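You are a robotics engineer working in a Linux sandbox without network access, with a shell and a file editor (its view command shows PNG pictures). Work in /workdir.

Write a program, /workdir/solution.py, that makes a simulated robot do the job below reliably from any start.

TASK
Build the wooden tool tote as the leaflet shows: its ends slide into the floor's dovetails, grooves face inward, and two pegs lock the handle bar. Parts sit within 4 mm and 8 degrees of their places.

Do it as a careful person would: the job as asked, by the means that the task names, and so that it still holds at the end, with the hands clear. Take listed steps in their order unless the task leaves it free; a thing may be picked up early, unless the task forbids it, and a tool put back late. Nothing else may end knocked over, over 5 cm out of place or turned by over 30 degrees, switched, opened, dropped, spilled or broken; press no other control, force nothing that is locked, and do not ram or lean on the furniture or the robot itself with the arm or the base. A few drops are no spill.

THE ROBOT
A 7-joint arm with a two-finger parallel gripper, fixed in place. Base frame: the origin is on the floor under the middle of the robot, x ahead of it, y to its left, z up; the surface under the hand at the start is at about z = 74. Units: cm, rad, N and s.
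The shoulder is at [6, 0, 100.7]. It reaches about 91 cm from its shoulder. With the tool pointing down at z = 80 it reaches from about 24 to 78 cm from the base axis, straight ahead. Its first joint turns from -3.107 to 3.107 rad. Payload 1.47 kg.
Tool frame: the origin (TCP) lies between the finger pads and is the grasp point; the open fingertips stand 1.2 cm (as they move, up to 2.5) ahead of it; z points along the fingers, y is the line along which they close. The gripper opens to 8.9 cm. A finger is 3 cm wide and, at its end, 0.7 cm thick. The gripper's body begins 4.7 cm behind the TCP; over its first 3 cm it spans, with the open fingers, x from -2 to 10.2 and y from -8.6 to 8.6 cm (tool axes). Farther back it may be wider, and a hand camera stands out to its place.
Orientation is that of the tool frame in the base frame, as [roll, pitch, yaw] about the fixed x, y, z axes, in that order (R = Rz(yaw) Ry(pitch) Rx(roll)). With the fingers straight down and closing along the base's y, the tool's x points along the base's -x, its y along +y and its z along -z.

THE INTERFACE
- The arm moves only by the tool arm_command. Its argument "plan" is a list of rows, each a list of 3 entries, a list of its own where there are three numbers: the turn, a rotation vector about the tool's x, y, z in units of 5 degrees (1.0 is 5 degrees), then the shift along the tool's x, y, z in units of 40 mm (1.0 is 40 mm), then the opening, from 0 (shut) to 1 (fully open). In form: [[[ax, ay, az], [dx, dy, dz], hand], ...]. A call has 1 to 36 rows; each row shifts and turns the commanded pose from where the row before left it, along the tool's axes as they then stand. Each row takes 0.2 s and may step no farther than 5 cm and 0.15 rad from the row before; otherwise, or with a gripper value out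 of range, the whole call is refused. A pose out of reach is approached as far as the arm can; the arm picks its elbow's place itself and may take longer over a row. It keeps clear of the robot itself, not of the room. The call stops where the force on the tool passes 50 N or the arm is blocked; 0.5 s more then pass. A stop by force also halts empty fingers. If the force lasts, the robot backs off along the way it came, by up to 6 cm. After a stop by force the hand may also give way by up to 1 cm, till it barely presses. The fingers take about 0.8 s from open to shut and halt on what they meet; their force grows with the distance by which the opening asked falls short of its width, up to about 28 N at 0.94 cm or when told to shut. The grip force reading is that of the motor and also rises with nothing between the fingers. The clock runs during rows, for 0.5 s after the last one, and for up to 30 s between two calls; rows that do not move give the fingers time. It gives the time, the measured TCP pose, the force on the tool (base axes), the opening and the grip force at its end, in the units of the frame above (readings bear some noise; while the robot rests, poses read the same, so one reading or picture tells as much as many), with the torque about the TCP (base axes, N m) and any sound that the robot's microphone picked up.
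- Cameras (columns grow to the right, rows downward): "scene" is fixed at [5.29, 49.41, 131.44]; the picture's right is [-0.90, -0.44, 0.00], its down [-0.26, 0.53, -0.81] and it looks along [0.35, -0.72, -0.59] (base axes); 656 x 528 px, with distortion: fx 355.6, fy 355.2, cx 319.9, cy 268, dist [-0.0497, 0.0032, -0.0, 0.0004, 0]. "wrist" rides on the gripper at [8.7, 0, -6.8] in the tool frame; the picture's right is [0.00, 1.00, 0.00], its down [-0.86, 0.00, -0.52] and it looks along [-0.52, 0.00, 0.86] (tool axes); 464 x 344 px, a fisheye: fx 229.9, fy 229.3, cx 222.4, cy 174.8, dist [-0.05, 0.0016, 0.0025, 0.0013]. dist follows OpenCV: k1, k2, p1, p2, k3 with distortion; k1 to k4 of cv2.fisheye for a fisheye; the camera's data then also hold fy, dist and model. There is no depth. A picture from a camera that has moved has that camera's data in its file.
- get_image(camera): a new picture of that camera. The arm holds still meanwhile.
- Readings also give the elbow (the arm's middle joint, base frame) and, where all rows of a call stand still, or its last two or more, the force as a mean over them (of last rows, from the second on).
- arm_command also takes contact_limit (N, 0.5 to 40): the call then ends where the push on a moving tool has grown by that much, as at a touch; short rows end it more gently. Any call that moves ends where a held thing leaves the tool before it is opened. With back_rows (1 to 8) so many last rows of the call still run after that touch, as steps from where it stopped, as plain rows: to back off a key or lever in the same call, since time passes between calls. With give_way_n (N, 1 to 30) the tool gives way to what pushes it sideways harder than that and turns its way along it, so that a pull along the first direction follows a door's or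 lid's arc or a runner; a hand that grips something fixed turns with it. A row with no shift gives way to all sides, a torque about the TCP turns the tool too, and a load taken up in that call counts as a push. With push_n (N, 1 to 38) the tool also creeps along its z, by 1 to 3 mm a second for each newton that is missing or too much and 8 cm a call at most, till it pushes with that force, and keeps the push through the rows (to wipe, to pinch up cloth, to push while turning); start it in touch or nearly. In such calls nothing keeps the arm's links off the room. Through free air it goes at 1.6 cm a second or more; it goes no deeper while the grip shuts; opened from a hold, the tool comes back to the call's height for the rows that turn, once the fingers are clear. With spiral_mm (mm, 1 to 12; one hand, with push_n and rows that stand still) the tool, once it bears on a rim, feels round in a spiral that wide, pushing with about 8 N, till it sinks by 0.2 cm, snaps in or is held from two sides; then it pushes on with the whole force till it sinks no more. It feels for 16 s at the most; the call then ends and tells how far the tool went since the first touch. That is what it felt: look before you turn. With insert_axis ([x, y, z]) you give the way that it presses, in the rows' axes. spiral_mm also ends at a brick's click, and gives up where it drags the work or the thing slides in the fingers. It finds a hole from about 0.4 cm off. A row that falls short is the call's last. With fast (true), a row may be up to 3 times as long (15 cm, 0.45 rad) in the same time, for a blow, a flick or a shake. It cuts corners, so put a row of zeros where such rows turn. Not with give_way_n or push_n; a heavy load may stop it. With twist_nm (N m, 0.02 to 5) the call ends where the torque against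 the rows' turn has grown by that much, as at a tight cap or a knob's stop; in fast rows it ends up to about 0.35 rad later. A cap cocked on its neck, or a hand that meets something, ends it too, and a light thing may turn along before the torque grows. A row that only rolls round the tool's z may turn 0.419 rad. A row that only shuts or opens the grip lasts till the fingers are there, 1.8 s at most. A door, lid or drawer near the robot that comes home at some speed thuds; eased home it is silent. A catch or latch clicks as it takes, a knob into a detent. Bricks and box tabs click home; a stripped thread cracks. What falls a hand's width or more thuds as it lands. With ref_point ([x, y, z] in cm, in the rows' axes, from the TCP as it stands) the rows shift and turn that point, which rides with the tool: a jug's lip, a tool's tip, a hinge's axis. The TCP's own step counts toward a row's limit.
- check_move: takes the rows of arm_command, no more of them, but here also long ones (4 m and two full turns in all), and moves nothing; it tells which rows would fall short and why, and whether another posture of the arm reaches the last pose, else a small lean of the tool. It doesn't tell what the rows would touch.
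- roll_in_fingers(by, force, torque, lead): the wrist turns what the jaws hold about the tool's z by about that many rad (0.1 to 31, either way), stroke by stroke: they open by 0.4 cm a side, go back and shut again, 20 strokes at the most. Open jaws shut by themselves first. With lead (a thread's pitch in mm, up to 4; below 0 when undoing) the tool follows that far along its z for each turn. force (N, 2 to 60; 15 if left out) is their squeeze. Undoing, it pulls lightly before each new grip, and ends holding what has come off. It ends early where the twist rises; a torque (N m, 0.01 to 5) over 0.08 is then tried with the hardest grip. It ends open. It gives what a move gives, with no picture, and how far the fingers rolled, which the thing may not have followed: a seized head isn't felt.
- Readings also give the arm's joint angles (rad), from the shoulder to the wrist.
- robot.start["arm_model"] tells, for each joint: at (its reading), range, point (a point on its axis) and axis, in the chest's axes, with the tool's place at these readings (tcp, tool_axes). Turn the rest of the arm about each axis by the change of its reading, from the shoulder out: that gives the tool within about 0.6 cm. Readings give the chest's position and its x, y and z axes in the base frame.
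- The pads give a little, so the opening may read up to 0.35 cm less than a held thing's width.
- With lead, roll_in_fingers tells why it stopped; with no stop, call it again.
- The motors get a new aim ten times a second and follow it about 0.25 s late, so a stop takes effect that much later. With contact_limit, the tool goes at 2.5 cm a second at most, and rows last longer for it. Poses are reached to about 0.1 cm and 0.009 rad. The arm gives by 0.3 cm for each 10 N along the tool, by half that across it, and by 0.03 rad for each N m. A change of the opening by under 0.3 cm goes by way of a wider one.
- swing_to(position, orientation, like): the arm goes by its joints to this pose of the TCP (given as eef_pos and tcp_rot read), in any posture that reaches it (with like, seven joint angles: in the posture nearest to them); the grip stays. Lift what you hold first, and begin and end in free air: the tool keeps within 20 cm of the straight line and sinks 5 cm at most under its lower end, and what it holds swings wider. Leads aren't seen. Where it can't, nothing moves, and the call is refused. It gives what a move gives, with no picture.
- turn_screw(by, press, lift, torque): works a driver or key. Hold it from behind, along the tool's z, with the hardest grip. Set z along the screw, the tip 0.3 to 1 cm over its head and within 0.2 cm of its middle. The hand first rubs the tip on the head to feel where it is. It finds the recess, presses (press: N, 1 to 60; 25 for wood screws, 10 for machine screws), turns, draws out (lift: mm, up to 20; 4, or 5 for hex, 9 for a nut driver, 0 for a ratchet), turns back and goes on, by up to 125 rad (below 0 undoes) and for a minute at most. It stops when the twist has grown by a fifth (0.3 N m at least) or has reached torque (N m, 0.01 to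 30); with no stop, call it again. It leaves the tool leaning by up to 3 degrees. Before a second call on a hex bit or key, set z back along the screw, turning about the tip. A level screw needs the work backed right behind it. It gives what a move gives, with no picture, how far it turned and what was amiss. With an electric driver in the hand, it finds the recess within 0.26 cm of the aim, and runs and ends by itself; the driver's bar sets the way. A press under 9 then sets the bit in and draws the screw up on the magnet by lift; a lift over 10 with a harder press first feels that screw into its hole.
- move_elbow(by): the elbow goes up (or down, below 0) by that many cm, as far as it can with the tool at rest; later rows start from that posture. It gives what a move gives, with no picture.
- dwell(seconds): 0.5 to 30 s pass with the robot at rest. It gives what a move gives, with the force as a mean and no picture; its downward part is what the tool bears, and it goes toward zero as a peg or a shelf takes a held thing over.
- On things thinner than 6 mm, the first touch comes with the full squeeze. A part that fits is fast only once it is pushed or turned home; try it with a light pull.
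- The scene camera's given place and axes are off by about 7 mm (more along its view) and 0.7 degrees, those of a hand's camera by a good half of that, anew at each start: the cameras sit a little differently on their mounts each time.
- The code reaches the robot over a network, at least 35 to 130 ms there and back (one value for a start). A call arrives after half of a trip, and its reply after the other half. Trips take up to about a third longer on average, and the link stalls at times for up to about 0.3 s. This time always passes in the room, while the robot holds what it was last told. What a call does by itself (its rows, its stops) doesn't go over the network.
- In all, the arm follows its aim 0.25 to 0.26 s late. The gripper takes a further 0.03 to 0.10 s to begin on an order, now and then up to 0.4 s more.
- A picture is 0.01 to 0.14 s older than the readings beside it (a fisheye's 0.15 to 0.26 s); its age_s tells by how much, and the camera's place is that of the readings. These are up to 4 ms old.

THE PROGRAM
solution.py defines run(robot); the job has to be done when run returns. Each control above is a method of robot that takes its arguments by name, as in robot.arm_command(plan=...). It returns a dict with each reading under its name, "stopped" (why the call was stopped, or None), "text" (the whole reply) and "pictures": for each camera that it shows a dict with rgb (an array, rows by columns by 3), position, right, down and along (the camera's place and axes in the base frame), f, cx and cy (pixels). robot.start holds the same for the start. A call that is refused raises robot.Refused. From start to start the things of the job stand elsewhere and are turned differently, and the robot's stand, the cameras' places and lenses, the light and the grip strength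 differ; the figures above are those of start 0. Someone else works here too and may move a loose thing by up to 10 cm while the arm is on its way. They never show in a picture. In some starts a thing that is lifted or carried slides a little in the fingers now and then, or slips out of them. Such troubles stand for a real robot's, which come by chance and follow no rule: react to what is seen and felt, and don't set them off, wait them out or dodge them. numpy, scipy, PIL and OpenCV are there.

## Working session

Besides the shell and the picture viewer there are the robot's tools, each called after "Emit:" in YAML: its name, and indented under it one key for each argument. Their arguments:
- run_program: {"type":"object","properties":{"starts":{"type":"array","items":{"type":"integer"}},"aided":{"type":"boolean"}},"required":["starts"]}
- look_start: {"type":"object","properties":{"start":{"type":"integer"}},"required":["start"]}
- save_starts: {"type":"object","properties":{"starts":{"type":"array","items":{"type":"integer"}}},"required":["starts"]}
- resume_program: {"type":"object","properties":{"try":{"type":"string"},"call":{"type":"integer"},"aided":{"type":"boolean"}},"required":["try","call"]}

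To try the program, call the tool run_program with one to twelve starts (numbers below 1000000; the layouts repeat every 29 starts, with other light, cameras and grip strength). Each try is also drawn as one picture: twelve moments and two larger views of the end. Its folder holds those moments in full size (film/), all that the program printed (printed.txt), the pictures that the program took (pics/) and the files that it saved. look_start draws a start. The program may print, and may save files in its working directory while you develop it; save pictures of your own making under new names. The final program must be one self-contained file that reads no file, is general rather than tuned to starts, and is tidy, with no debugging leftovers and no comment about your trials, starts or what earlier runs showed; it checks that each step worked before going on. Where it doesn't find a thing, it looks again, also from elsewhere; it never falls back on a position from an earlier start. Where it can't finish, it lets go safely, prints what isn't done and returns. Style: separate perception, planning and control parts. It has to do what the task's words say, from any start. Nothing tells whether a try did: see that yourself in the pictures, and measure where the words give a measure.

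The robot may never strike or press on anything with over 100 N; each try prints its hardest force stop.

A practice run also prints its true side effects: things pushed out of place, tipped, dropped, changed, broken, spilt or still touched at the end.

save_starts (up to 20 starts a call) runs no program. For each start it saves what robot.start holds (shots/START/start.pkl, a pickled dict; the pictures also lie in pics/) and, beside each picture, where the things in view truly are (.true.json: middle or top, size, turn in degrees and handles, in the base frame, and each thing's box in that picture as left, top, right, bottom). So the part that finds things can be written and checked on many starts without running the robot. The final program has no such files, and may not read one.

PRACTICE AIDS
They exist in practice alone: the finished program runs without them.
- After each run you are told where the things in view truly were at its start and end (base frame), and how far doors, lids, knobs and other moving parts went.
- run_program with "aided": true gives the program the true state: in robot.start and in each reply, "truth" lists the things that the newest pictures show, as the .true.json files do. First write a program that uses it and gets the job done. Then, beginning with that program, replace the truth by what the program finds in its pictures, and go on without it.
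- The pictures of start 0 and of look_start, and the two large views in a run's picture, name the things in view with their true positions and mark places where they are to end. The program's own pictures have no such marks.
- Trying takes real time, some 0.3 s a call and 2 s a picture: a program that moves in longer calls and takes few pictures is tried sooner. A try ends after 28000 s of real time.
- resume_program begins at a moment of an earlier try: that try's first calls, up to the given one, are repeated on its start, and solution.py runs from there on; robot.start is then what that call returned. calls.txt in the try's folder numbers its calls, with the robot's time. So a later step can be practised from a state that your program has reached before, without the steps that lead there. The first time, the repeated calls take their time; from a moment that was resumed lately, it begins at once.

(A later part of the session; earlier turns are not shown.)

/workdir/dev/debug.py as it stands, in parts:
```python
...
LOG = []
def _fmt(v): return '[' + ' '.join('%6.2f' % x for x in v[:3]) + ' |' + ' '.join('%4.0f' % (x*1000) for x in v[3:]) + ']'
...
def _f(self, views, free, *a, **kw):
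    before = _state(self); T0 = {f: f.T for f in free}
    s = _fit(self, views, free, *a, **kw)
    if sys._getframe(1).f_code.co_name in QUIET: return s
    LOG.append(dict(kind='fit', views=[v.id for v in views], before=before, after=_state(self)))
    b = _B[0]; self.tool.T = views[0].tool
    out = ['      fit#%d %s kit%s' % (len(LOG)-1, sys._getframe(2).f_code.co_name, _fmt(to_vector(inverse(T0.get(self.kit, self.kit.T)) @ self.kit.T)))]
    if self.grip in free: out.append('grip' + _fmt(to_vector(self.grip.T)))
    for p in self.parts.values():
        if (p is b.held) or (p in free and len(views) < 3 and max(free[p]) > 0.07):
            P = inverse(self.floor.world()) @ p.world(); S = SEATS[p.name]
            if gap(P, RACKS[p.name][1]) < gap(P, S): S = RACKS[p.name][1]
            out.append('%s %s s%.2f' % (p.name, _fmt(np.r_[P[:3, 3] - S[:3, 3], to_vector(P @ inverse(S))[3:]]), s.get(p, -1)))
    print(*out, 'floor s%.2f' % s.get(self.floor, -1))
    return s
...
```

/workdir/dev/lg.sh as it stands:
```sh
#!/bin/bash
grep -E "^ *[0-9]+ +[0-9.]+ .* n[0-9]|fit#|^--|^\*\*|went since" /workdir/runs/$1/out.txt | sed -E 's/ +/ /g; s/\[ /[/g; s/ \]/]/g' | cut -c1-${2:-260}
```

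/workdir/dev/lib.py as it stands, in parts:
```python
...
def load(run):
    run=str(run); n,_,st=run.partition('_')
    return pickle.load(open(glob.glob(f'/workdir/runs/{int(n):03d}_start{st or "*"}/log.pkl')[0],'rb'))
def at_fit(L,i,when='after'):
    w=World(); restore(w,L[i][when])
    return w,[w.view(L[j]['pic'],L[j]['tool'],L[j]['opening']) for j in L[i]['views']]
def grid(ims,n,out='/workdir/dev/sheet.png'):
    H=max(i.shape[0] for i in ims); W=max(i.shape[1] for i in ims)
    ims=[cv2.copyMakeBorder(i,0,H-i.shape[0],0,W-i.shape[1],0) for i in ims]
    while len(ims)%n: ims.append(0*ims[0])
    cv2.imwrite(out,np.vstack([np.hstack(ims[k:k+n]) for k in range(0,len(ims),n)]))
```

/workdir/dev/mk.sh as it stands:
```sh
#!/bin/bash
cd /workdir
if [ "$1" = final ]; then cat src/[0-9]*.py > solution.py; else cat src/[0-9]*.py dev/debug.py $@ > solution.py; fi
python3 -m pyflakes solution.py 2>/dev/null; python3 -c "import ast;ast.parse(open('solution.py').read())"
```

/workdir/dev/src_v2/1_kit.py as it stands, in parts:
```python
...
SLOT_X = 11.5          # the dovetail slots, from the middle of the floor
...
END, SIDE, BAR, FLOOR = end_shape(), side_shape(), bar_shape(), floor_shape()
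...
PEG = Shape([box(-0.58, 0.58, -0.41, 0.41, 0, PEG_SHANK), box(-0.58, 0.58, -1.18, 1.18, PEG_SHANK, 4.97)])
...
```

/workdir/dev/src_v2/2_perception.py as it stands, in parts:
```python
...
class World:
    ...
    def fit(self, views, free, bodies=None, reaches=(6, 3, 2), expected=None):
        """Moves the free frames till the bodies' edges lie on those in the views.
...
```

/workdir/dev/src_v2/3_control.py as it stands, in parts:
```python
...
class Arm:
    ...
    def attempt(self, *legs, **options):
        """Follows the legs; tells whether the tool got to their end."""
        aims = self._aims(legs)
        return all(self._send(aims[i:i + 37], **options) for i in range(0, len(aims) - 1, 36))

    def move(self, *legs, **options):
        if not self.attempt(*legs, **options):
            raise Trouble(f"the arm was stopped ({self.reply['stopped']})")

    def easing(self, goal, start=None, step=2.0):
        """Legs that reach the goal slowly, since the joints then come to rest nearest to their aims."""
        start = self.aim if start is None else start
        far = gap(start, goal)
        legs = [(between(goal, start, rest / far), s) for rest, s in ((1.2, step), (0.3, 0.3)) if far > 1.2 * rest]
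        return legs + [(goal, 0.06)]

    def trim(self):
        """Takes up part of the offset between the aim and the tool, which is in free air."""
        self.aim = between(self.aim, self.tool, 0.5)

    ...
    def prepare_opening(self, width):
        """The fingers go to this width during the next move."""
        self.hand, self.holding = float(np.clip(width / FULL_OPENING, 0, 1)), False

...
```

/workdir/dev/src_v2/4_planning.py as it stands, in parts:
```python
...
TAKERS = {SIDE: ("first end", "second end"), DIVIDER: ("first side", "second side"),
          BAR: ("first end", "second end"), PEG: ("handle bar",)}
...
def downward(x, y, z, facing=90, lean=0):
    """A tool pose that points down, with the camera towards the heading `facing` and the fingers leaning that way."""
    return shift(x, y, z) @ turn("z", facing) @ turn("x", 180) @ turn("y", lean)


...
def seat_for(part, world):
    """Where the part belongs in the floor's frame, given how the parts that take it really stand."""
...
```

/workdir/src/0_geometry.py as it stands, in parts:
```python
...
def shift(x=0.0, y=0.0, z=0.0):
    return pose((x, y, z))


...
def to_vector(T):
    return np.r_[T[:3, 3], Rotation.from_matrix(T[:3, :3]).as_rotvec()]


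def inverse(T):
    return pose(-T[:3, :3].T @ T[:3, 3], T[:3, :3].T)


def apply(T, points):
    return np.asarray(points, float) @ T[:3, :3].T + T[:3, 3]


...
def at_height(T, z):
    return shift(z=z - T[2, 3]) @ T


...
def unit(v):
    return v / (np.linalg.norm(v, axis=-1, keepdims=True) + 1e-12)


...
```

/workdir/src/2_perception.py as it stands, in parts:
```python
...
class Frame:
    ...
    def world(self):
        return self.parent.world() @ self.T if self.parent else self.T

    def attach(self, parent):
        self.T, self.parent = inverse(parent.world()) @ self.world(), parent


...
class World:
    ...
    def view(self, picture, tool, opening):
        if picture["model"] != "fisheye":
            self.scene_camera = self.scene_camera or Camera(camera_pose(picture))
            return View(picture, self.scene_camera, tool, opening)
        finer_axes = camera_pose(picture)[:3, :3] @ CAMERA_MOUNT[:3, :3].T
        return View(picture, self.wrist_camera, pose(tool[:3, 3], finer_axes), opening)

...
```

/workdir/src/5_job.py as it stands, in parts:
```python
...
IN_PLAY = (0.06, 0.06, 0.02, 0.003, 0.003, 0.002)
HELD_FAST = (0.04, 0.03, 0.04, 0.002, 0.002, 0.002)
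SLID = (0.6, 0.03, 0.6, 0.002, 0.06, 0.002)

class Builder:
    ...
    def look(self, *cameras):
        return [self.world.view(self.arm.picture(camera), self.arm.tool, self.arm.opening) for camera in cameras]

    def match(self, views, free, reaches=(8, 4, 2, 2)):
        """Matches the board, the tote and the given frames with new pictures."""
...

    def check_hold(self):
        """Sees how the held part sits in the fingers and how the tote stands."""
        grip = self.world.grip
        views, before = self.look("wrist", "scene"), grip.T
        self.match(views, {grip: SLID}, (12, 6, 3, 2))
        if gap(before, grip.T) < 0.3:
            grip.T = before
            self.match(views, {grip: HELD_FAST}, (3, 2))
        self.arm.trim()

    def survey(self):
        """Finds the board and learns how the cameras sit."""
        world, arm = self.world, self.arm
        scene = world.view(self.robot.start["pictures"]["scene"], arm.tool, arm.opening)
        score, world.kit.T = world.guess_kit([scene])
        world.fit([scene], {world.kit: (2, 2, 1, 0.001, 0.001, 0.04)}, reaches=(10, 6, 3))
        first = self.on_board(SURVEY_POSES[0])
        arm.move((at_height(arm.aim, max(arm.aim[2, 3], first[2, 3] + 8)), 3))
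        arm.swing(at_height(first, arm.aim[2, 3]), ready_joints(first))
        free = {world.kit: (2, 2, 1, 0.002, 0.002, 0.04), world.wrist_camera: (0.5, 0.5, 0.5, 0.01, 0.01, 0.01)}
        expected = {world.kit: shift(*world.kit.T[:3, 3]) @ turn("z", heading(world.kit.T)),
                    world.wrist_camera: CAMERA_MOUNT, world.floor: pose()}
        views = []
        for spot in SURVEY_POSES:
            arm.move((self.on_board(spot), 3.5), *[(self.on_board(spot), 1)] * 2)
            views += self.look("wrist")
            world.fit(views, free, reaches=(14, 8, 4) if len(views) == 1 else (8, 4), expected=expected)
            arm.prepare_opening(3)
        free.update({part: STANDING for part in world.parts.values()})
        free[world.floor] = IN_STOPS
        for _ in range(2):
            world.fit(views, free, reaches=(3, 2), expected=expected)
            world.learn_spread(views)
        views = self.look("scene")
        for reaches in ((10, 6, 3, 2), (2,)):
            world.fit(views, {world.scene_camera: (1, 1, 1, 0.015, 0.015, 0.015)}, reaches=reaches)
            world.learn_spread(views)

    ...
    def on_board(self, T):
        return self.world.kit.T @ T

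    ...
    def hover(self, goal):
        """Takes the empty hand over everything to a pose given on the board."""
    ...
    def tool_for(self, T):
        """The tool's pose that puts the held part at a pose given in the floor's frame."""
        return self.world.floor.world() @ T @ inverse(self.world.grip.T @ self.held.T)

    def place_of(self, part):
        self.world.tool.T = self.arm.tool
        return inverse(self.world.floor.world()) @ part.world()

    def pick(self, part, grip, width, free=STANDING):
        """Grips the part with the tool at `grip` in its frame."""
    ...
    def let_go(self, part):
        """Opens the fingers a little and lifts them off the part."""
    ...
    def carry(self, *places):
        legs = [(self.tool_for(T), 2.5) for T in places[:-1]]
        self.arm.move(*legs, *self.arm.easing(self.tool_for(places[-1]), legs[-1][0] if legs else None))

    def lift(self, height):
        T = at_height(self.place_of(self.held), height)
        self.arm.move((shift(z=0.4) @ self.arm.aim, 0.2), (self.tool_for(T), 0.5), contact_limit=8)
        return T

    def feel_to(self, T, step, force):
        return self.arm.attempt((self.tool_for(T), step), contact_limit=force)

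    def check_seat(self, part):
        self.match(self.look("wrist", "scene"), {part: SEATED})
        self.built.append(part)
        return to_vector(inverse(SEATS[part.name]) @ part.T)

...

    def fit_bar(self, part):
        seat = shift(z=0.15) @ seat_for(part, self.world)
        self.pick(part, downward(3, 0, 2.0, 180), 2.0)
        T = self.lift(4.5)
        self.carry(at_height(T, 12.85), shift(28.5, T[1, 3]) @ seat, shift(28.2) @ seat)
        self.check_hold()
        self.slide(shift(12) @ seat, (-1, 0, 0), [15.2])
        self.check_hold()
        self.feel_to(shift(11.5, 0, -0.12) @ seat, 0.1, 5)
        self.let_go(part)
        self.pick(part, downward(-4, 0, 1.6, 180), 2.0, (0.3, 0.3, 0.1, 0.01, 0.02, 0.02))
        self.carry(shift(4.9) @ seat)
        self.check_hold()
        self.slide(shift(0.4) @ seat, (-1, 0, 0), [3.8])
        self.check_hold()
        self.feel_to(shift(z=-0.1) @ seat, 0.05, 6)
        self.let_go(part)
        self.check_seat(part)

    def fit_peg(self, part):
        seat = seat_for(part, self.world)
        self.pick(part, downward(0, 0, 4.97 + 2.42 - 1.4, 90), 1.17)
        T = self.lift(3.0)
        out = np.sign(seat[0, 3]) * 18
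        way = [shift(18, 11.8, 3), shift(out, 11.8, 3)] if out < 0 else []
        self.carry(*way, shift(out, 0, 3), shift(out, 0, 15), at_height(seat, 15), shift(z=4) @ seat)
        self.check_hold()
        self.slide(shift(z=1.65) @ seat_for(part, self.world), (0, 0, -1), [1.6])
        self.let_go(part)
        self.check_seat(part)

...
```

View /workdir/dev/sheet.png

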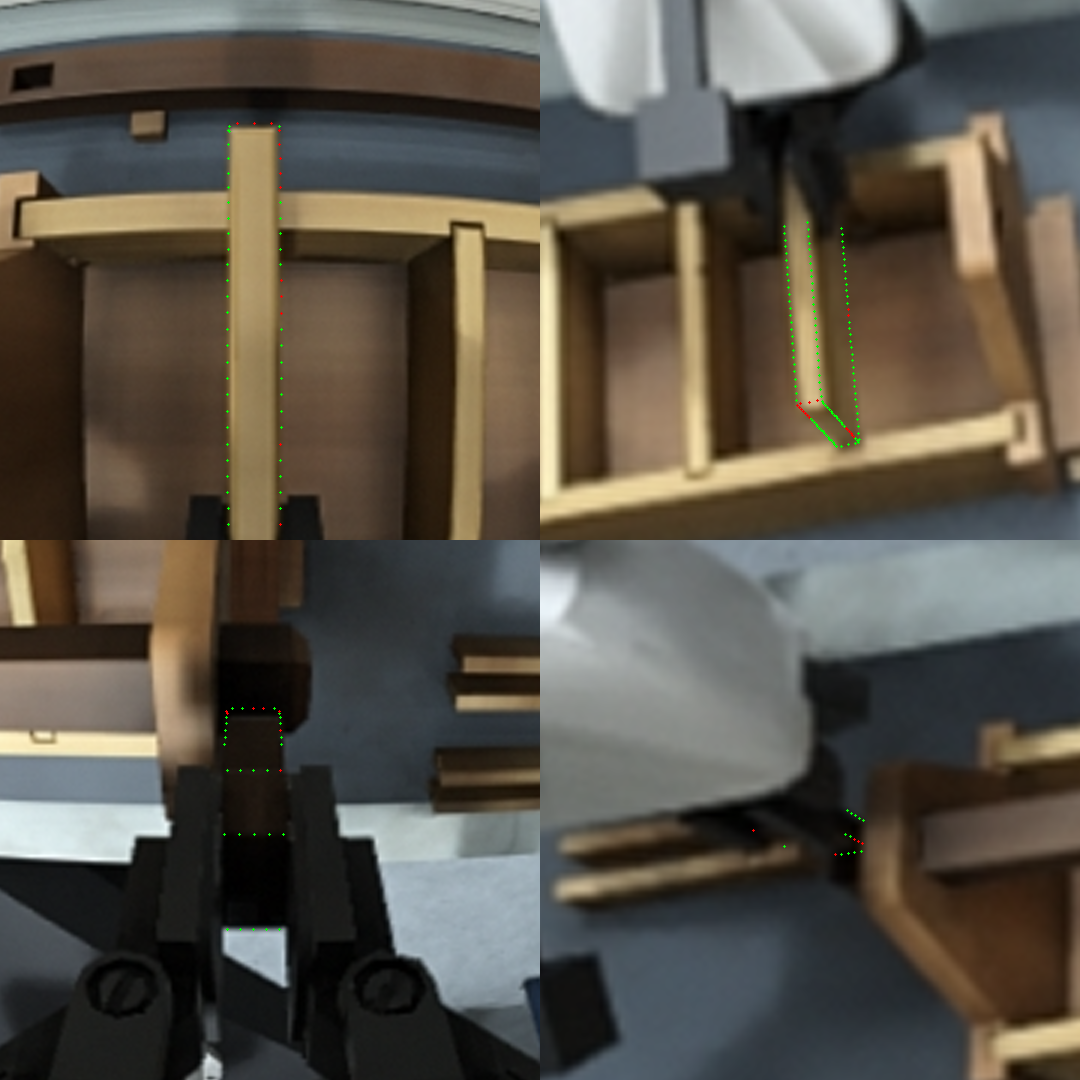

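```bash
cd /workdir && python3 - <<'EOF'
s=open('src/5_job.py').read()
a=s.index("    def check_hold(self"); b=s.index("    def survey(self")
s=s[:a]+'''    def check_hold(self, free=None):
        """Sees how the tote stands and whether the held part has slid in the fingers."""
        grip = self.world.grip
        views, before = self.look("wrist", "scene"), grip.T
        held_fast = self.match(views, {grip: HELD_FAST, **(free or {})}, (12, 6, 3, 2) if free else (4, 3, 2))
        refined, grip.T = grip.T, before
        slid = self.world.fit(views, {grip: SLID}, [self.held], (12, 6, 3, 2))
        if self.held.shape is PEG or slid.get(self.held, 0) < held_fast.get(self.held, 0) + 0.12:
            grip.T = refined
        self.world.tool.T = self.arm.tool
        self.arm.trim()

'''+s[b:]
a=s.index("    def fit_bar(self"); b=s.index("    def fit_peg(self")
s=s[:a]+'''    def wiggle(self, line, start, end, rows, sway, heave):
        """Moves the bar along a line and sways it, so that an end that it meets can fall back upright."""
        k = np.arange(1, rows + 1)
        fade = np.minimum((rows - k) / 8, 1)
        path = np.c_[np.interp(k, (0, rows - 8), (start, end)), sway * fade * np.sin(k * np.pi / 4),
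                     heave * fade * np.sin(k * np.pi / 14)]
        return self.arm.attempt(*[(self.tool_for(line @ shift(*p)), 1) for p in path], contact_limit=6)

    def leans(self):
        ends = [self.world.parts[name] for name in TAKERS[BAR]]
        self.check_hold({end: TILTED for end in ends})
        out = [abs(apply(end.T, (0, 0, 12))[0]) - SLOT_X for end in ends]
        print("** leans", np.round(out, 2))
        return out

    def fit_bar(self, part):
        self.pick(part, downward(3, 0, 2.0, 180), 2.0)
        T = self.lift(4.5)
        line = shift(z=0.15) @ seat_for(part, self.world)
        self.carry(at_height(T, 12.85), shift(28.5, T[1, 3], 12.85), line @ shift(28.0))
        self.check_hold()
        line = shift(z=0.15) @ seat_for(part, self.world)
        self.feel_to(line @ shift(27.3), 0.1, 4)
        self.wiggle(line, 27.3, 26.4, 36, 0.25, 0.12)
        self.leans()
        self.arm.attempt(*self.arm.easing(self.tool_for(line @ shift(12)), step=0.5), contact_limit=6)
        self.leans()
        self.feel_to(line @ shift(11.5, 0, -0.12), 0.1, 5)
        self.let_go(part)
        self.pick(part, downward(-6, 0, 1.6, 180, 22), 2.0, (0.3, 0.3, 0.03, 0.01, 0.02, 0.02))
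        self.carry(line @ shift(5.2))
        self.leans()
        line = shift(z=0.15) @ seat_for(part, self.world)
        self.feel_to(line @ shift(4.3), 0.1, 4)
        self.wiggle(line, 4.3, 3.4, 36, 0.25, 0.12)
        self.leans()
        self.wiggle(line, 3.4, 0, 72, 0.15, 0.05)
        self.leans()
        self.feel_to(line @ shift(z=-0.12), 0.05, 6)
        self.let_go(part)
        self.check_seat(part)

'''+s[b:]
s=s.replace("SLID = (","TILTED = (0.1, 0.08, 0.02, 0.003, 0.05, 0.003)\nSLID = (")
s=s.replace("SLID = (0.6, 0.03, 0.6,","SLID = (0.2, 0.03, 0.6,")
s=s.replace("HELD_FAST = (0.04, 0.03, 0.04,","HELD_FAST = (0.03, 0.03, 0.02,")
open('src/5_job.py','w').write(s)
d=open('dev/debug.py').read()
d=d.replace("if self.grip in free: out.append","if self.grip in free and max(free[self.grip]) > 0.3:\n        print('      slid', _fmt(to_vector(self.grip.T)), '%.2f' % s.get(b.held, -1)); return s\n    if self.grip in free: out.append")
open('dev/debug.py','w').write(d)
EOF
dev/mk.sh
```

```text
(no output)
```

Emit:
run_program:
  starts: [6,7]

```text
start 6: the program ran to its end; ended at 61 s after 30 calls; force stops 0; side effects: tote end is still touched; picture: runs/014_start6/film.png
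truly, at the start (base frame, cm): tote end middle [37.5, 20.0, 82.4], turned -90.0 degrees; tote side middle [32.0, -27.0, 78.8], turned -90.0 degrees; oak peg middle [50.5, -25.0, 78.1], turned -90.0 degrees; tote end middle [37.5, 26.8, 82.4], turned 90.0 degrees; tote side middle [38.2, -27.0, 78.8], turned 90.0 degrees; oak peg middle [50.5, -31.0, 78.1], turned -90.0 degrees; tote divider middle [37.5, 33.5, 78.0], turned -90.0 degrees; tote divider middle [53.0, 22.5, 78.0], turned -90.0 degrees; tote divider middle [53.0, 30.0, 78.0], turned -90.0 degrees; oak handle bar middle [56.3, 0.0, 77.4], turned -90.0 degrees; tote floor middle [44.5, 0.0, 76.1], turned -90.0 degrees; tote leaflet middle [71.2, 5.9, 87.3], turned -91.0 degrees; tote board middle [44.5, 0.0, 75.8], turned -90.0 degrees
truly, at the end (base frame, cm): tote end middle [41.9, -11.5, 83.4], turned -90.0 degrees; tote side middle [32.0, -27.0, 78.8], turned -90.0 degrees; oak peg middle [50.5, -25.0, 78.1], turned -90.0 degrees; tote end middle [37.5, 26.8, 82.4], turned 90.0 degrees; tote side middle [38.2, -27.0, 78.8], turned 90.0 degrees; oak peg middle [50.5, -31.0, 78.1], turned -90.0 degrees; tote divider middle [37.5, 33.5, 78.0], turned -90.0 degrees; tote divider middle [53.0, 22.5, 78.0], turned -90.0 degrees; tote divider middle [53.0, 30.0, 78.0], turned -90.0 degrees; oak handle bar middle [56.3, 0.0, 77.4], turned -90.0 degrees; tote floor middle [44.5, 0.0, 76.1], turned -90.0 degrees; tote board middle [44.5, 0.0, 75.8], turned -90.0 degrees; tote leaflet middle [71.2, 5.9, 87.3], turned -91.0 degrees
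<run_path>.Trouble: it does not go in
kit [44.54   0.015 75.209] -89.99152690283846 mount [ -0.31  -0.35  -0.29 | -11   -1   -1] spread 0.9203746476109154 0.2860030739769594 cpu 7.332336648

start 7: the program ran to its end; ended at 123 s after 56 calls; force stops 0; side effects: none; picture: runs/014_start7/film.png
truly, at the start (base frame, cm): tote end middle [19.4, 47.7, 82.4], turned -45.0 degrees; tote side middle [48.8, 10.6, 78.8], turned -45.0 degrees; oak peg middle [60.5, 25.1, 78.1], turned -45.0 degrees; tote end middle [14.6, 52.5, 82.4], turned 135.0 degrees; tote side middle [53.2, 15.0, 78.8], turned 135.0 degrees; oak peg middle [64.7, 20.9, 78.1], turned -45.0 degrees; tote divider middle [9.9, 57.3, 78.0], turned -45.0 degrees; tote divider middle [28.6, 60.5, 78.0], turned -45.0 degrees; tote divider middle [23.3, 65.8, 78.0], turned -45.0 degrees; oak handle bar middle [46.9, 46.9, 77.4], turned -45.0 degrees; tote floor middle [38.5, 38.5, 76.1], turned -45.0 degrees; tote board middle [38.5, 38.5, 75.8], turned -45.0 degrees
truly, at the end (base frame, cm): tote end middle [48.6, 32.7, 83.4], turned -42.0 degrees; tote side middle [51.8, 13.2, 78.8], turned -42.0 degrees; tote end middle [31.5, 48.3, 83.4], turned 138.0 degrees; tote side middle [56.7, 23.7, 77.6], turned 138.0 degrees; oak peg middle [67.3, 24.2, 78.1], turned -42.0 degrees; tote divider middle [10.6, 57.8, 78.0], turned -42.0 degrees; tote divider middle [29.1, 61.9, 78.0], turned -42.0 degrees; tote divider middle [23.6, 66.9, 78.0], turned -42.0 degrees; oak handle bar middle [48.1, 49.2, 77.4], turned -42.0 degrees; tote floor middle [40.1, 40.6, 76.1], turned -42.0 degrees; tote board middle [40.2, 40.6, 75.8], turned -42.0 degrees; tote leaflet middle [54.9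, 66.1, 87.3], turned -34.0 degrees
<run_path>.Slipped: it slipped out of the fingers
kit [38.537 38.538 75.156] -45.034514582323176 mount [ -0.06   0.49   0.47 |  -5   -1    4] spread 0.17682615964409237 0.00131258852778742 cpu 9.452752968
```

```bash
cd /workdir && tail -n +36 runs/014_start6/out.txt | grep -v "^  File\|^    [a-z_]" | sed -E 's/ +/ /g' | cut -c1-220 | head -14; echo; dev/lg.sh 014_start7 220 | tail -12; grep slid\  runs/014_start7/out.txt; tail -4 runs/014_start7/calls.txt | cut -c1-300
```

```text
 ~~~~^^^^^^^^^^^^^^^
 Builder(robot).build()
 ~~~~~~~~~~~~~~~~~~~~^^
 ~~~~~~~~~~~~~~~~~^^^^^^
 ~~~~~~~~~~^^^^^^^^^^^^^^^^^^^^^^^^^^^^^^^^^^^^^^^^^^^^^^^^^^^
<run_path>.Trouble: it does not go in
kit [44.54 0.015 75.209] -89.99152690283846 mount [ -0.31 -0.35 -0.29 | -11 -1 -1] spread 0.9203746476109154 0.2860030739769594 cpu 7.332336648

 44 98.1 slide<fit_end n36 at [-11.55 -4.27 12.45] e[-0.02 -3.68 0.00 | -0 -2 3] F [-1.3 0.1 1.] M [0.01 0.01 0.04] w 1.20 co=4 stopped in row 29: TOUCH 
 45 101.5 slide<fit_end n14 at [-11.57 -0.41 12.43] e[-0.05 -0.12 -0.01 | -0 -2 3] F [0.5 0.4 -0.1] M [0. 0. 0.03] w 1.20 co=4 
 fit#39 fit_end kit[0.01 -0.03 0.00 | -0 -0 0] grip[-0.11 0.03 -0.00 | -2 2 1] second end [-0.02 -0.50 0.04 | -0 -2 6] s0.96 floor s0.94
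 47 104.4 feel_to<fit_end n9 at [-11.56 0.08 12.43] e[-0.02 -0.04 0.01 | -1 -2 3] F [-0.4 -0.2 -0.5] M [-0.02 0.01 -0.03] w 1.20 co=6 
 48 107.0 let_go<fit_end n9 at [-11.45 0.19 19.44] e[0.09 0.06 0.00 | -1 -2 3] F [-0.5 0.9 0.2] M [-0.01 -0.01 0.03] w 2.35 
 fit#42 check_seat kit[-0.01 0.02 -0.00 | 0 -0 0] second end [-0.02 -0.08 -0.18 | -4 -0 3] s0.94 floor s0.95
 51 111.9 hover<pick n18 at [25.04 -6.44 11.19] e[0.02 -0.15 -0.01 | 0 3 -1] F [0.9 0.8 0.1] M [-0.01 0.02 -0.03] w 2.35 
 fit#44 pick kit[0.01 -0.00 -0.01 | -0 0 -1] first side [-0.01 0.01 -0.00 | -0 1 1] s0.94 floor s0.83
 53 115.8 pick<fit_side n15 at [25. -6.19 6.43] e[0.03 0.10 -0.17 | -2 3 -1] F [-0.1 -0.6 0.5] M [0.01 0.01 0.02] w 2.35 co=5 
 54 116.9 set_opening<pick n1 at [25.01 -6.23 6.42] e[0.03 0.05 -0.18 | -2 4 -1] F [0.1 -1.1 -0.2] M [-0.04 -0.04 0.] w 1.00 
 55 119.1 lift<fit_side n8 at [25.09 -6.16 9.14] e[0.09 0.07 -0.28 | -3 -1 1] F [1. -1.6 -1.7] M [-0.12 -0.04 0.04] w 1.00 co=8 
 56 123.4 carry<fit_side n28 at [1.68 6.84 14.5] e[3.67 1.23 -0.23 | -7 -9 4] F [-1.1 0.2 0.1] M [0.01 -0.11 0.01] w 0.01 stopped in row 19: the held thing left the tool 
      slid [  0.09   0.02   0.21 |   1   -8   -0] 0.91
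      slid [ -0.11   0.03  -0.00 |  -2    4    1] 0.94
53 115.8 s arm_command
54 116.9 s arm_command
55 119.1 s arm_command
56 123.4 s arm_command
```

View /workdir/runs/014_start7/film.png

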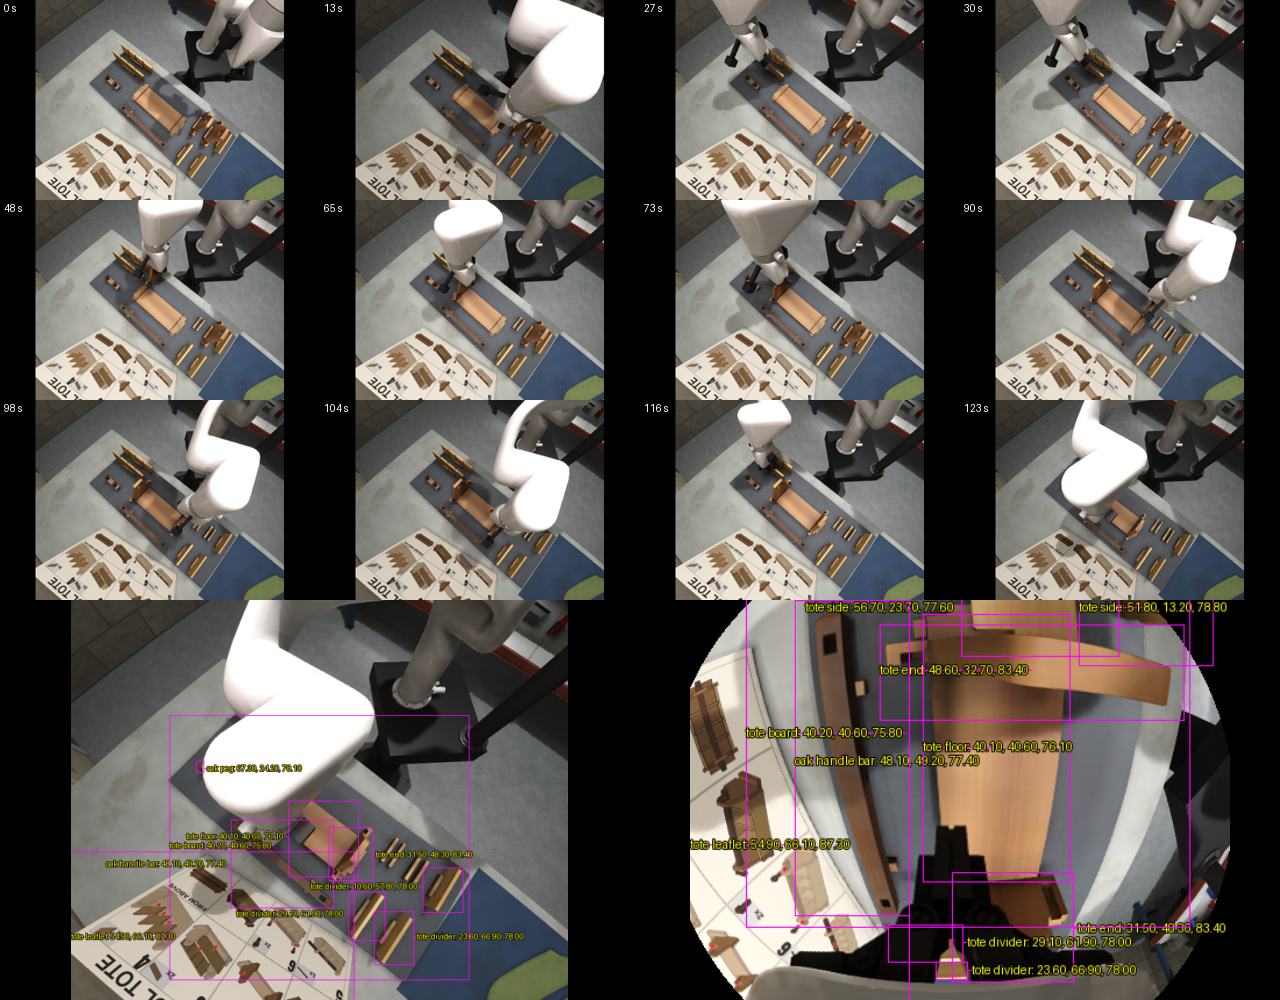

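```bash
cd /workdir && dev/lg.sh 014_start6 200 | tail -12; dev/lg.sh 014_start7 200 | grep -E "fit_end" | head -12;  grep slid\  runs/014_start6/out.txt
```

```text
 18 34.8 hover<pick n17 at [-19.87 -7.01 18.58] e[0.13 -0.02 0.08 | 0 -1 4] F [-0.3 0.6 0.] M [-0. 0. -0.01] w 2.46 
 fit#22 pick kit[0.01 0.01 -0.01 | -0 -0 0] first end [0.01 -0.00 -0.00 | -0 0 2] s0.86 floor s0.97
 20 39.7 pick<fit_end n20 at [-19.97 -6.95 11.56] e[0.00 0.05 0.06 | 0 0 1] F [0.4 -0.2 0.5] M [0. 0. 0.] w 2.46 co=5 
 21 40.9 set_opening<pick n1 at [-19.97 -6.95 11.57] e[0.00 0.05 0.07 | 0 -1 1] F [0.6 -0.5 -0.3] M [-0.01 -0.03 0.02] w 1.21 
 22 43.0 lift<fit_end n8 at [-20.06 -6.91 14.42] e[-0.09 0.04 0.05 | -0 1 0] F [-0.8 0.2 -0.3] M [0. 0.03 0.01] w 1.21 co=8 
 23 48.6 carry<fit_end n25 at [11.45 -10.64 12.92] e[-0.07 0.01 -0.08 | -0 1 4] F [-0.1 -0.3 -1.4] M [-0.02 -0.02 0.02] w 1.21 
 fit#25 check_hold kit[-0.01 0.02 0.01 | -0 -0 -0] grip[-0.05 0.01 0.07 | 0 0 -0] first end [-0.05 -10.71 0.43 | -1 1 4] s0.90 floor s0.96
 26 50.9 fit_end<build n6 at [11.44 -10.65 12.51] e[-0.05 0.01 0.01 | 0 -0 -4] F [0.1 -1.2 -0.8] M [-0.02 -0.02 -0.01] w 1.21 co=3 
 27 57.1 slide<fit_end n36 at [11.49 -4.5 12.47] e[-0.00 -3.84 -0.03 | 0 2 -4] F [0.1 0.4 0.7] M [0.03 0.02 0.03] w 1.21 co=4 stopped in row 28: TOUCH 
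 28 58.2 slide<fit_end n14 at [11.51 -4.42 12.5] e[0.02 -4.06 0.00 | 0 -0 -4] F [0.4 -0.5 0.5] M [0.02 0.03 0.02] w 1.21 co=4 stopped in row 2: TOUCH 
 29 60.1 slide<fit_end n14 at [11.51 -2.65 12.48] e[0.02 -2.29 -0.02 | 0 -0 -4] F [0.2 -0.1 0.6] M [0.01 0.02 -0.04] w 1.21 co=4 stopped in row 7: TOUCH 
 30 61.1 slide<fit_end n9 at [11.53 -2.58 12.49] e[0.04 -2.22 -0.01 | 0 -0 -4] F [0.5 -0.2 0.3] M [0.07 -0.01 -0.05] w 1.21 co=4 stopped in row 2: TOUCH 
 20 38.9 pick<fit_end n20 at [-19.95 -7.07 11.52] e[0.02 -0.07 0.02 | -3 -2 3] F [0.3 0.7 -0.] M [0. -0.03 -0.01] w 2.52 co=5 
 22 42.3 lift<fit_end n8 at [-19.96 -7.13 14.31] e[-0.00 -0.06 -0.01 | 0 0 0] F [-0.6 0.2 -1.7] M [0.05 -0.02 -0.01] w 1.22 co=8 
 23 47.6 carry<fit_end n24 at [11.52 -10.86 12.85] e[0.00 -0.10 -0.10 | -5 3 -2] F [0.4 0.2 -1.] M [0.02 -0.01 -0.01] w 1.22 
 26 50.1 fit_end<build n6 at [11.49 -10.74 12.51] e[0.01 0.02 0.05 | 2 -3 -3] F [0.4 -0.4 -0.7] M [0.01 0.02 -0.] w 1.22 co=3 
 27 51.9 slide<fit_end n36 at [11.46 -10.04 12.4] e[-0.03 -9.28 -0.05 | 4 -3 -3] F [-1.1 -0.9 -0.3] M [0.01 0.01 0.03] w 1.22 co=4 stopped in row 6: TOUCH 
 29 67.2 slide<fit_end n11 at [11.44 -0.55 12.4] e[-0.05 -0.09 -0.05 | -4 4 2] F [0.8 -0.6 -1.7] M [-0.01 -0.11 -0.05] w 1.22 co=4 
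 fit#28 fit_end kit[-0.04 0.02 -0.02 | 0 0 -0] grip[0.05 0.01 -0.01 | 0 2 0] first end [-0.04 -0.56 0.04 | -3 3 5] s0.90 floor s0.98
 31 70.3 feel_to<fit_end n10 at [11.48 -0.05 12.42] e[0.00 -0.01 0.01 | -3 3 3] F [-0.1 -1.5 -1.4] M [-0.01 -0.08 -0.06] w 1.22 co=6 
 32 72.9 let_go<fit_end n9 at [11.39 -0.08 19.61] e[-0.09 -0.04 0.17 | 3 -4 4] F [0. 0. 0.] M [-0.02 0.01 0.] w 2.45 
 37 82.1 pick<fit_end n20 at [-26.88 -6.9 11.46] e[-0.10 0.09 -0.04 | -3 0 -2] F [-0.1 0.5 -0.] M [0.02 0.01 0.02] w 2.45 co=5 
 39 85.4 lift<fit_end n8 at [-27. -6.84 14.35] e[-0.14 0.05 0.02 | 0 0 2] F [-0.5 0.1 -2.] M [-0.01 -0.02 0.] w 1.20 co=8 
 40 89.6 carry<fit_end n18 at [-11.53 -10.49 12.87] e[-0.03 0.10 -0.09 | 0 0 -4] F [-0.1 -0.5 -1.7] M [-0.04 -0.01 -0.02] w 1.20 
      slid [ -0.08   0.02   0.22 |   1    0   -0] 0.96
```

```bash
cd /workdir && cat > dev/exp3.py <<'EOF'

def _build(self):
    self.survey(); w, arm = self.world, self.arm
    def chk(*poses):
        aims=[arm.aim]+[self.on_board(T) for T in poses]
        steps = [to_vector(inverse(a) @ b) for a, b in zip(aims, aims[1:])]
        r=self.robot.check_move(plan=[[(s[3:] / np.radians(5)).tolist(), (s[:3] / 4).tolist(), 0.5] for s in steps])
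        print('** check', {k:v for k,v in r.items()})
    chk(downward(0,0,20))
    chk(downward(0,0,20,0),downward(0,0,20,-90),downward(0,0,20,-170),downward(0,60,20,-170),downward(0,0,20,-170))
    print('** ranges',[j['range'] for j in self.robot.start['arm_model']['joints']] if 'joints' in self.robot.start['arm_model'] else self.robot.start['arm_model'])
    def drop(name, grip, width, rise, way):
        part=w.parts[name]; self.pick(part, grip, width)
        T=self.lift(self.place_of(part)[2,3]+rise)
        arm.move((self.tool_for(shift(*way)@T),2))
        A=self.tool_for(shift(*(np.array(way)*1.0+unit(np.array(way,float))*8))@T)
        w.tool.T=arm.tool; part.attach(w.kit); self.held=None; arm.prepare_opening(width+1.5); arm.attempt((A,2)); w.missing.add(part)
        c=part.T[:3,3]; V=[]
        for du,f in ((0,90),(12,150),(-12,30)):
            self.hover(downward(np.clip(c[0]+du,-26,26),np.clip(c[1],-8,4)-5,24,f,15)); V+=self.look('wrist')
        r=self.robot.get_image(camera='scene'); V.append(w.view(r['pictures']['scene'],arm.tool,arm.opening))
        self.match(V,{}); print('** drop',name,len(LOG)-1,[t for t in r.get('truth',[]) if name.split()[1] in str(t.get('name'))] if isinstance(r.get('truth'),list) else r.get('truth'))
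    P=w.parts
    drop('first peg', downward(0,0,6,90),1.17,4,(-3,-4,0))
    drop('first divider', downward(0,-3,6,90,27),.8,3,(5,0,0))
    drop('first side', inverse(P['first side'].T)@downward(25,-6.3,6.6,0),1.0,8.5,(-14,3,0))
    drop('handle bar', downward(3,0,2,180),2,8,(0,-8,0))
    drop('first end', downward(0,0,11.5),1.2,3,(3,-2,0))
Builder.build=_build
EOF
dev/mk.sh dev/exp3.py
```

```text
(no output)
```

Emit:
run_program:
  starts: [6]
  aided: true

```text
start 6: the program ran to its end; ended at 164 s after 89 calls; force stops 0; side effects: none; picture: runs/015_start6/film.png
truly, at the start (base frame, cm): tote end middle [37.5, 20.0, 82.4], turned -90.0 degrees; tote side middle [32.0, -27.0, 78.8], turned -90.0 degrees; oak peg middle [50.5, -25.0, 78.1], turned -90.0 degrees; tote end middle [37.5, 26.8, 82.4], turned 90.0 degrees; tote side middle [38.2, -27.0, 78.8], turned 90.0 degrees; oak peg middle [50.5, -31.0, 78.1], turned -90.0 degrees; tote divider middle [37.5, 33.5, 78.0], turned -90.0 degrees; tote divider middle [53.0, 22.5, 78.0], turned -90.0 degrees; tote divider middle [53.0, 30.0, 78.0], turned -90.0 degrees; oak handle bar middle [56.3, 0.0, 77.4], turned -90.0 degrees; tote floor middle [44.5, 0.0, 76.1], turned -90.0 degrees; tote leaflet middle [71.2, 5.9, 87.3], turned -91.0 degrees; tote board middle [44.5, 0.0, 75.8], turned -90.0 degrees
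truly, at the end (base frame, cm): tote end middle [35.2, 9.3, 76.8], turned 0.0 degrees; tote side middle [32.0, -27.0, 78.8], turned -90.0 degrees; tote end middle [37.5, 26.8, 82.4], turned 90.0 degrees; tote side middle [41.1, -12.3, 80.6], turned 90.0 degrees; tote divider middle [37.5, 33.5, 78.0], turned -90.0 degrees; tote divider middle [52.5, 17.4, 78.0], turned -90.0 degrees; tote divider middle [53.0, 30.0, 78.0], turned -90.0 degrees; oak handle bar middle [45.0, -0.1, 78.0], turned -90.0 degrees; tote floor middle [44.5, 0.0, 76.1], turned -90.0 degrees; tote board middle [44.5, 0.0, 75.8], turned -90.0 degrees
** drop first end 55 [{'name': 'tote end', 'centre': [35.2, 9.3, 76.8], 'size': [1.2, 13.8, 14.5], 'yaw': 0.0, 'tilt': 90, 'foot_top_z': [75.0, 78.7]}, {'name':
kit [44.499  0.036 75.263] -89.93085858887964 mount [ -0.33  -0.28  -0.34 | -10   -0   -2] spread 0.9436018862806309 0.2930900855231499 cpu 11.250073516999999
```

```bash
cd /workdir && grep '^\*\*' runs/015_start6/out.txt | sed -E "s/'size': \[[^]]*\], //g; s/'name': //g" | cut -c1-1100
```

```text
** check {'stopped': None, 'text': 'every row is in reach', 'every row is in reach': '', 'truth': [{'tote end', 'centre': [37.5, 20.0, 82.4], 'yaw': -90.0, 'tilt': 0, 'foot_top_z': [75.2, 89.7]}, {'tote side', 'centre': [32.0, -27.0, 78.8], 'yaw': -90.0, 'tilt': 0, 'foot_top_z': [75.2, 82.4]}, {'oak peg', 'centre': [50.5, -25.0, 78.1], 'yaw': -90.0, 'tilt': 0, 'foot_top_z': [75.6, 80.6]}, {'tote end', 'centre': [37.5, 26.8, 82.4], 'yaw': 90.0, 'tilt': 0, 'foot_top_z': [75.2, 89.7]}, {'tote side', 'centre': [38.2, -27.0, 78.8], 'yaw': 90.0, 'tilt': 0, 'foot_top_z': [75.2, 82.4]}, {'oak peg', 'centre': [50.5, -31.0, 78.1], 'yaw': -90.0, 'tilt': 0, 'foot_top_z': [75.6, 80.6]}, {'tote divider', 'centre':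 [37.5, 33.5, 78.0], 'yaw': -90.0, 'tilt': 0, 'foot_top_z': [75.2, 80.9]}, {'tote divider', 'centre': [53.0, 22.5, 78.0], 'yaw': -90.0, 'tilt': 0, 'foot_top_z': [75.2, 80.9]}, {'tote divider', 'centre': [53.0, 30.0, 78.0], 'yaw': -90.0, 'tilt': 0, 'foot_top_z': [75.2, 80.9]}, {'oak handle bar', 'centre': [56.3, 0.0, 77.4], 'yaw': -90.0, 'tilt': 0, 'foot_top_z': [76.4, 78.4]}, {'tote floor
** check {'stopped': None, 'text': 'would fall short: row 3, 4, 5 (row 3: joint 2, 7 at its end (1 is at the shoulder); short by 0.1 cm and 0.367 rad; another posture of the arm reaches the last pose)', 'would fall short': 'row 3, 4, 5 (row 3: joint 2, 7 at its end (1 is at the shoulder); short by 0.1 cm and 0.367 rad; another posture of the arm reaches the last pose)', 'truth': [{'tote end', 'centre': [37.5, 20.0, 82.4], 'yaw': -90.0, 'tilt': 0, 'foot_top_z': [75.2, 89.7]}, {'tote side', 'centre': [32.0, -27.0, 78.8], 'yaw': -90.0, 'tilt': 0, 'foot_top_z': [75.2, 82.4]}, {'oak peg', 'centre': [50.5, -25.0, 78.1], 'yaw': -90.0, 'tilt': 0, 'foot_top_z': [75.6, 80.6]}, {'tote end', 'centre': [37.5, 26.8, 82.4], 'yaw': 90.0, 'tilt': 0, 'foot_top_z': [75.2, 89.7]}, {'tote side', 'centre': [38.2, -27.0, 78.8], 'yaw': 90.0, 'tilt': 0, 'foot_top_z': [75.2, 82.4]}, {'oak peg', 'centre': [50.5, -31.0, 78.1], 'yaw': -90.0, 'tilt': 0, 'foot_top_z': [75.6, 80.6]}, {'tote divider', 'centre': [37.5, 33.5, 78.0], 'yaw': -90.0, 'tilt': 0, 'foot_top_z': [75.2, 80.9]}, {'tote divider', 'centre': [53.0
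** ranges {'at': [0.62832, 0.02147, 0.04067, 1.81305, -0.00087, 1.30725, -2.47243], 'range': [[-3.05433, 3.05433], [-2.02458, 2.05949], [-3.05433, 3.05433], [-0.05236, 3.15905], [-3.05433, 3.05433], [-1.65806, 3.10669], [-3.05433, 3.05433]], 'point': [[6.0, 0.0, 0.0], [6.0, 0.0, 0.0], [6.51, 0.37, 29.29], [10.62, 3.62, 29.18], [38.15, 25.38, 27.74], [38.15, 25.38, 27.74], [44.11, 30.1, 18.04]], 'axis': [[0.0, 0.0, 1.0], [-0.5878, 0.809, 0.0], [0.0173, 0.0126, 0.9998], [-0.6201, 0.7845, 0.0009], [0.7573, 0.5989, -0.2606], [-0.6203, 0.7843, 0.0], [0.0, 0.0, -1.0]], 'slides': [False, False, False, False, False, False, False], 'tcp': [44.11, 30.1, 3.06], 'tool_axes': [[-1.0, 0.0, 0.0], [0.0, 1.0, 0.0], [0.0, 0.0, -1.0]]}
** drop first peg 27 [{'oak peg', 'centre': [46.4, -21.9, 77.7], 'yaw': -88.0, 'tilt': 0, 'foot_top_z': [75.2, 80.2]}, {'oak peg', 'centre': [50.5, -31.0, 78.1], 'yaw': -90.0, 'tilt': 0, 'foot_top_z': [75.6, 80.6]}]
** drop first divider 34 [{'tote divider', 'centre': [37.5, 33.5, 78.0], 'yaw': -90.0, 'tilt': 0, 'foot_top_z': [75.2, 80.9]}, {'tote divider', 'centre': [52.5, 17.4, 78.0], 'yaw': -90.0, 'tilt': 0, 'foot_top_z': [75.2, 80.9]}, {'tote divider', 'centre': [53.0, 30.0, 78.0], 'yaw': -90.0, 'tilt': 0, 'foot_top_z': [75.2, 80.9]}]
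** drop first side 41 [{'tote side', 'centre': [32.0, -27.0, 78.8], 'yaw': -90.0, 'tilt': 0, 'foot_top_z': [75.2, 82.4]}, {'tote side', 'centre': [41.1, -12.3, 80.6], 'yaw': 90.0, 'tilt': 0, 'foot_top_z': [77.0, 84.2]}]
** drop handle bar 48 [{'oak handle bar', 'centre': [45.0, -0.1, 78.0], 'yaw': -90.0, 'tilt': 0, 'foot_top_z': [77.0, 79.0]}]
** drop first end 55 [{'tote end', 'centre': [35.2, 9.3, 76.8], 'yaw': 0.0, 'tilt': 90, 'foot_top_z': [75.0, 78.7]}, {'tote end', 'centre': [37.5, 26.8, 82.4], 'yaw': 90.0, 'tilt': 0, 'foot_top_z': [75.2, 89.7]}]
```

```bash
cd /workdir/dev && python3 - <<'EOF'
from lib import *
L=load(15); w,V=at_fit(L,55)
grid([v.rgb[:344,:464,::-1].astype(np.uint8) if v.fisheye else v.rgb[170:514,30:494,::-1].astype(np.uint8) for v in V],2)
EOF
```

```text
(no output)
```

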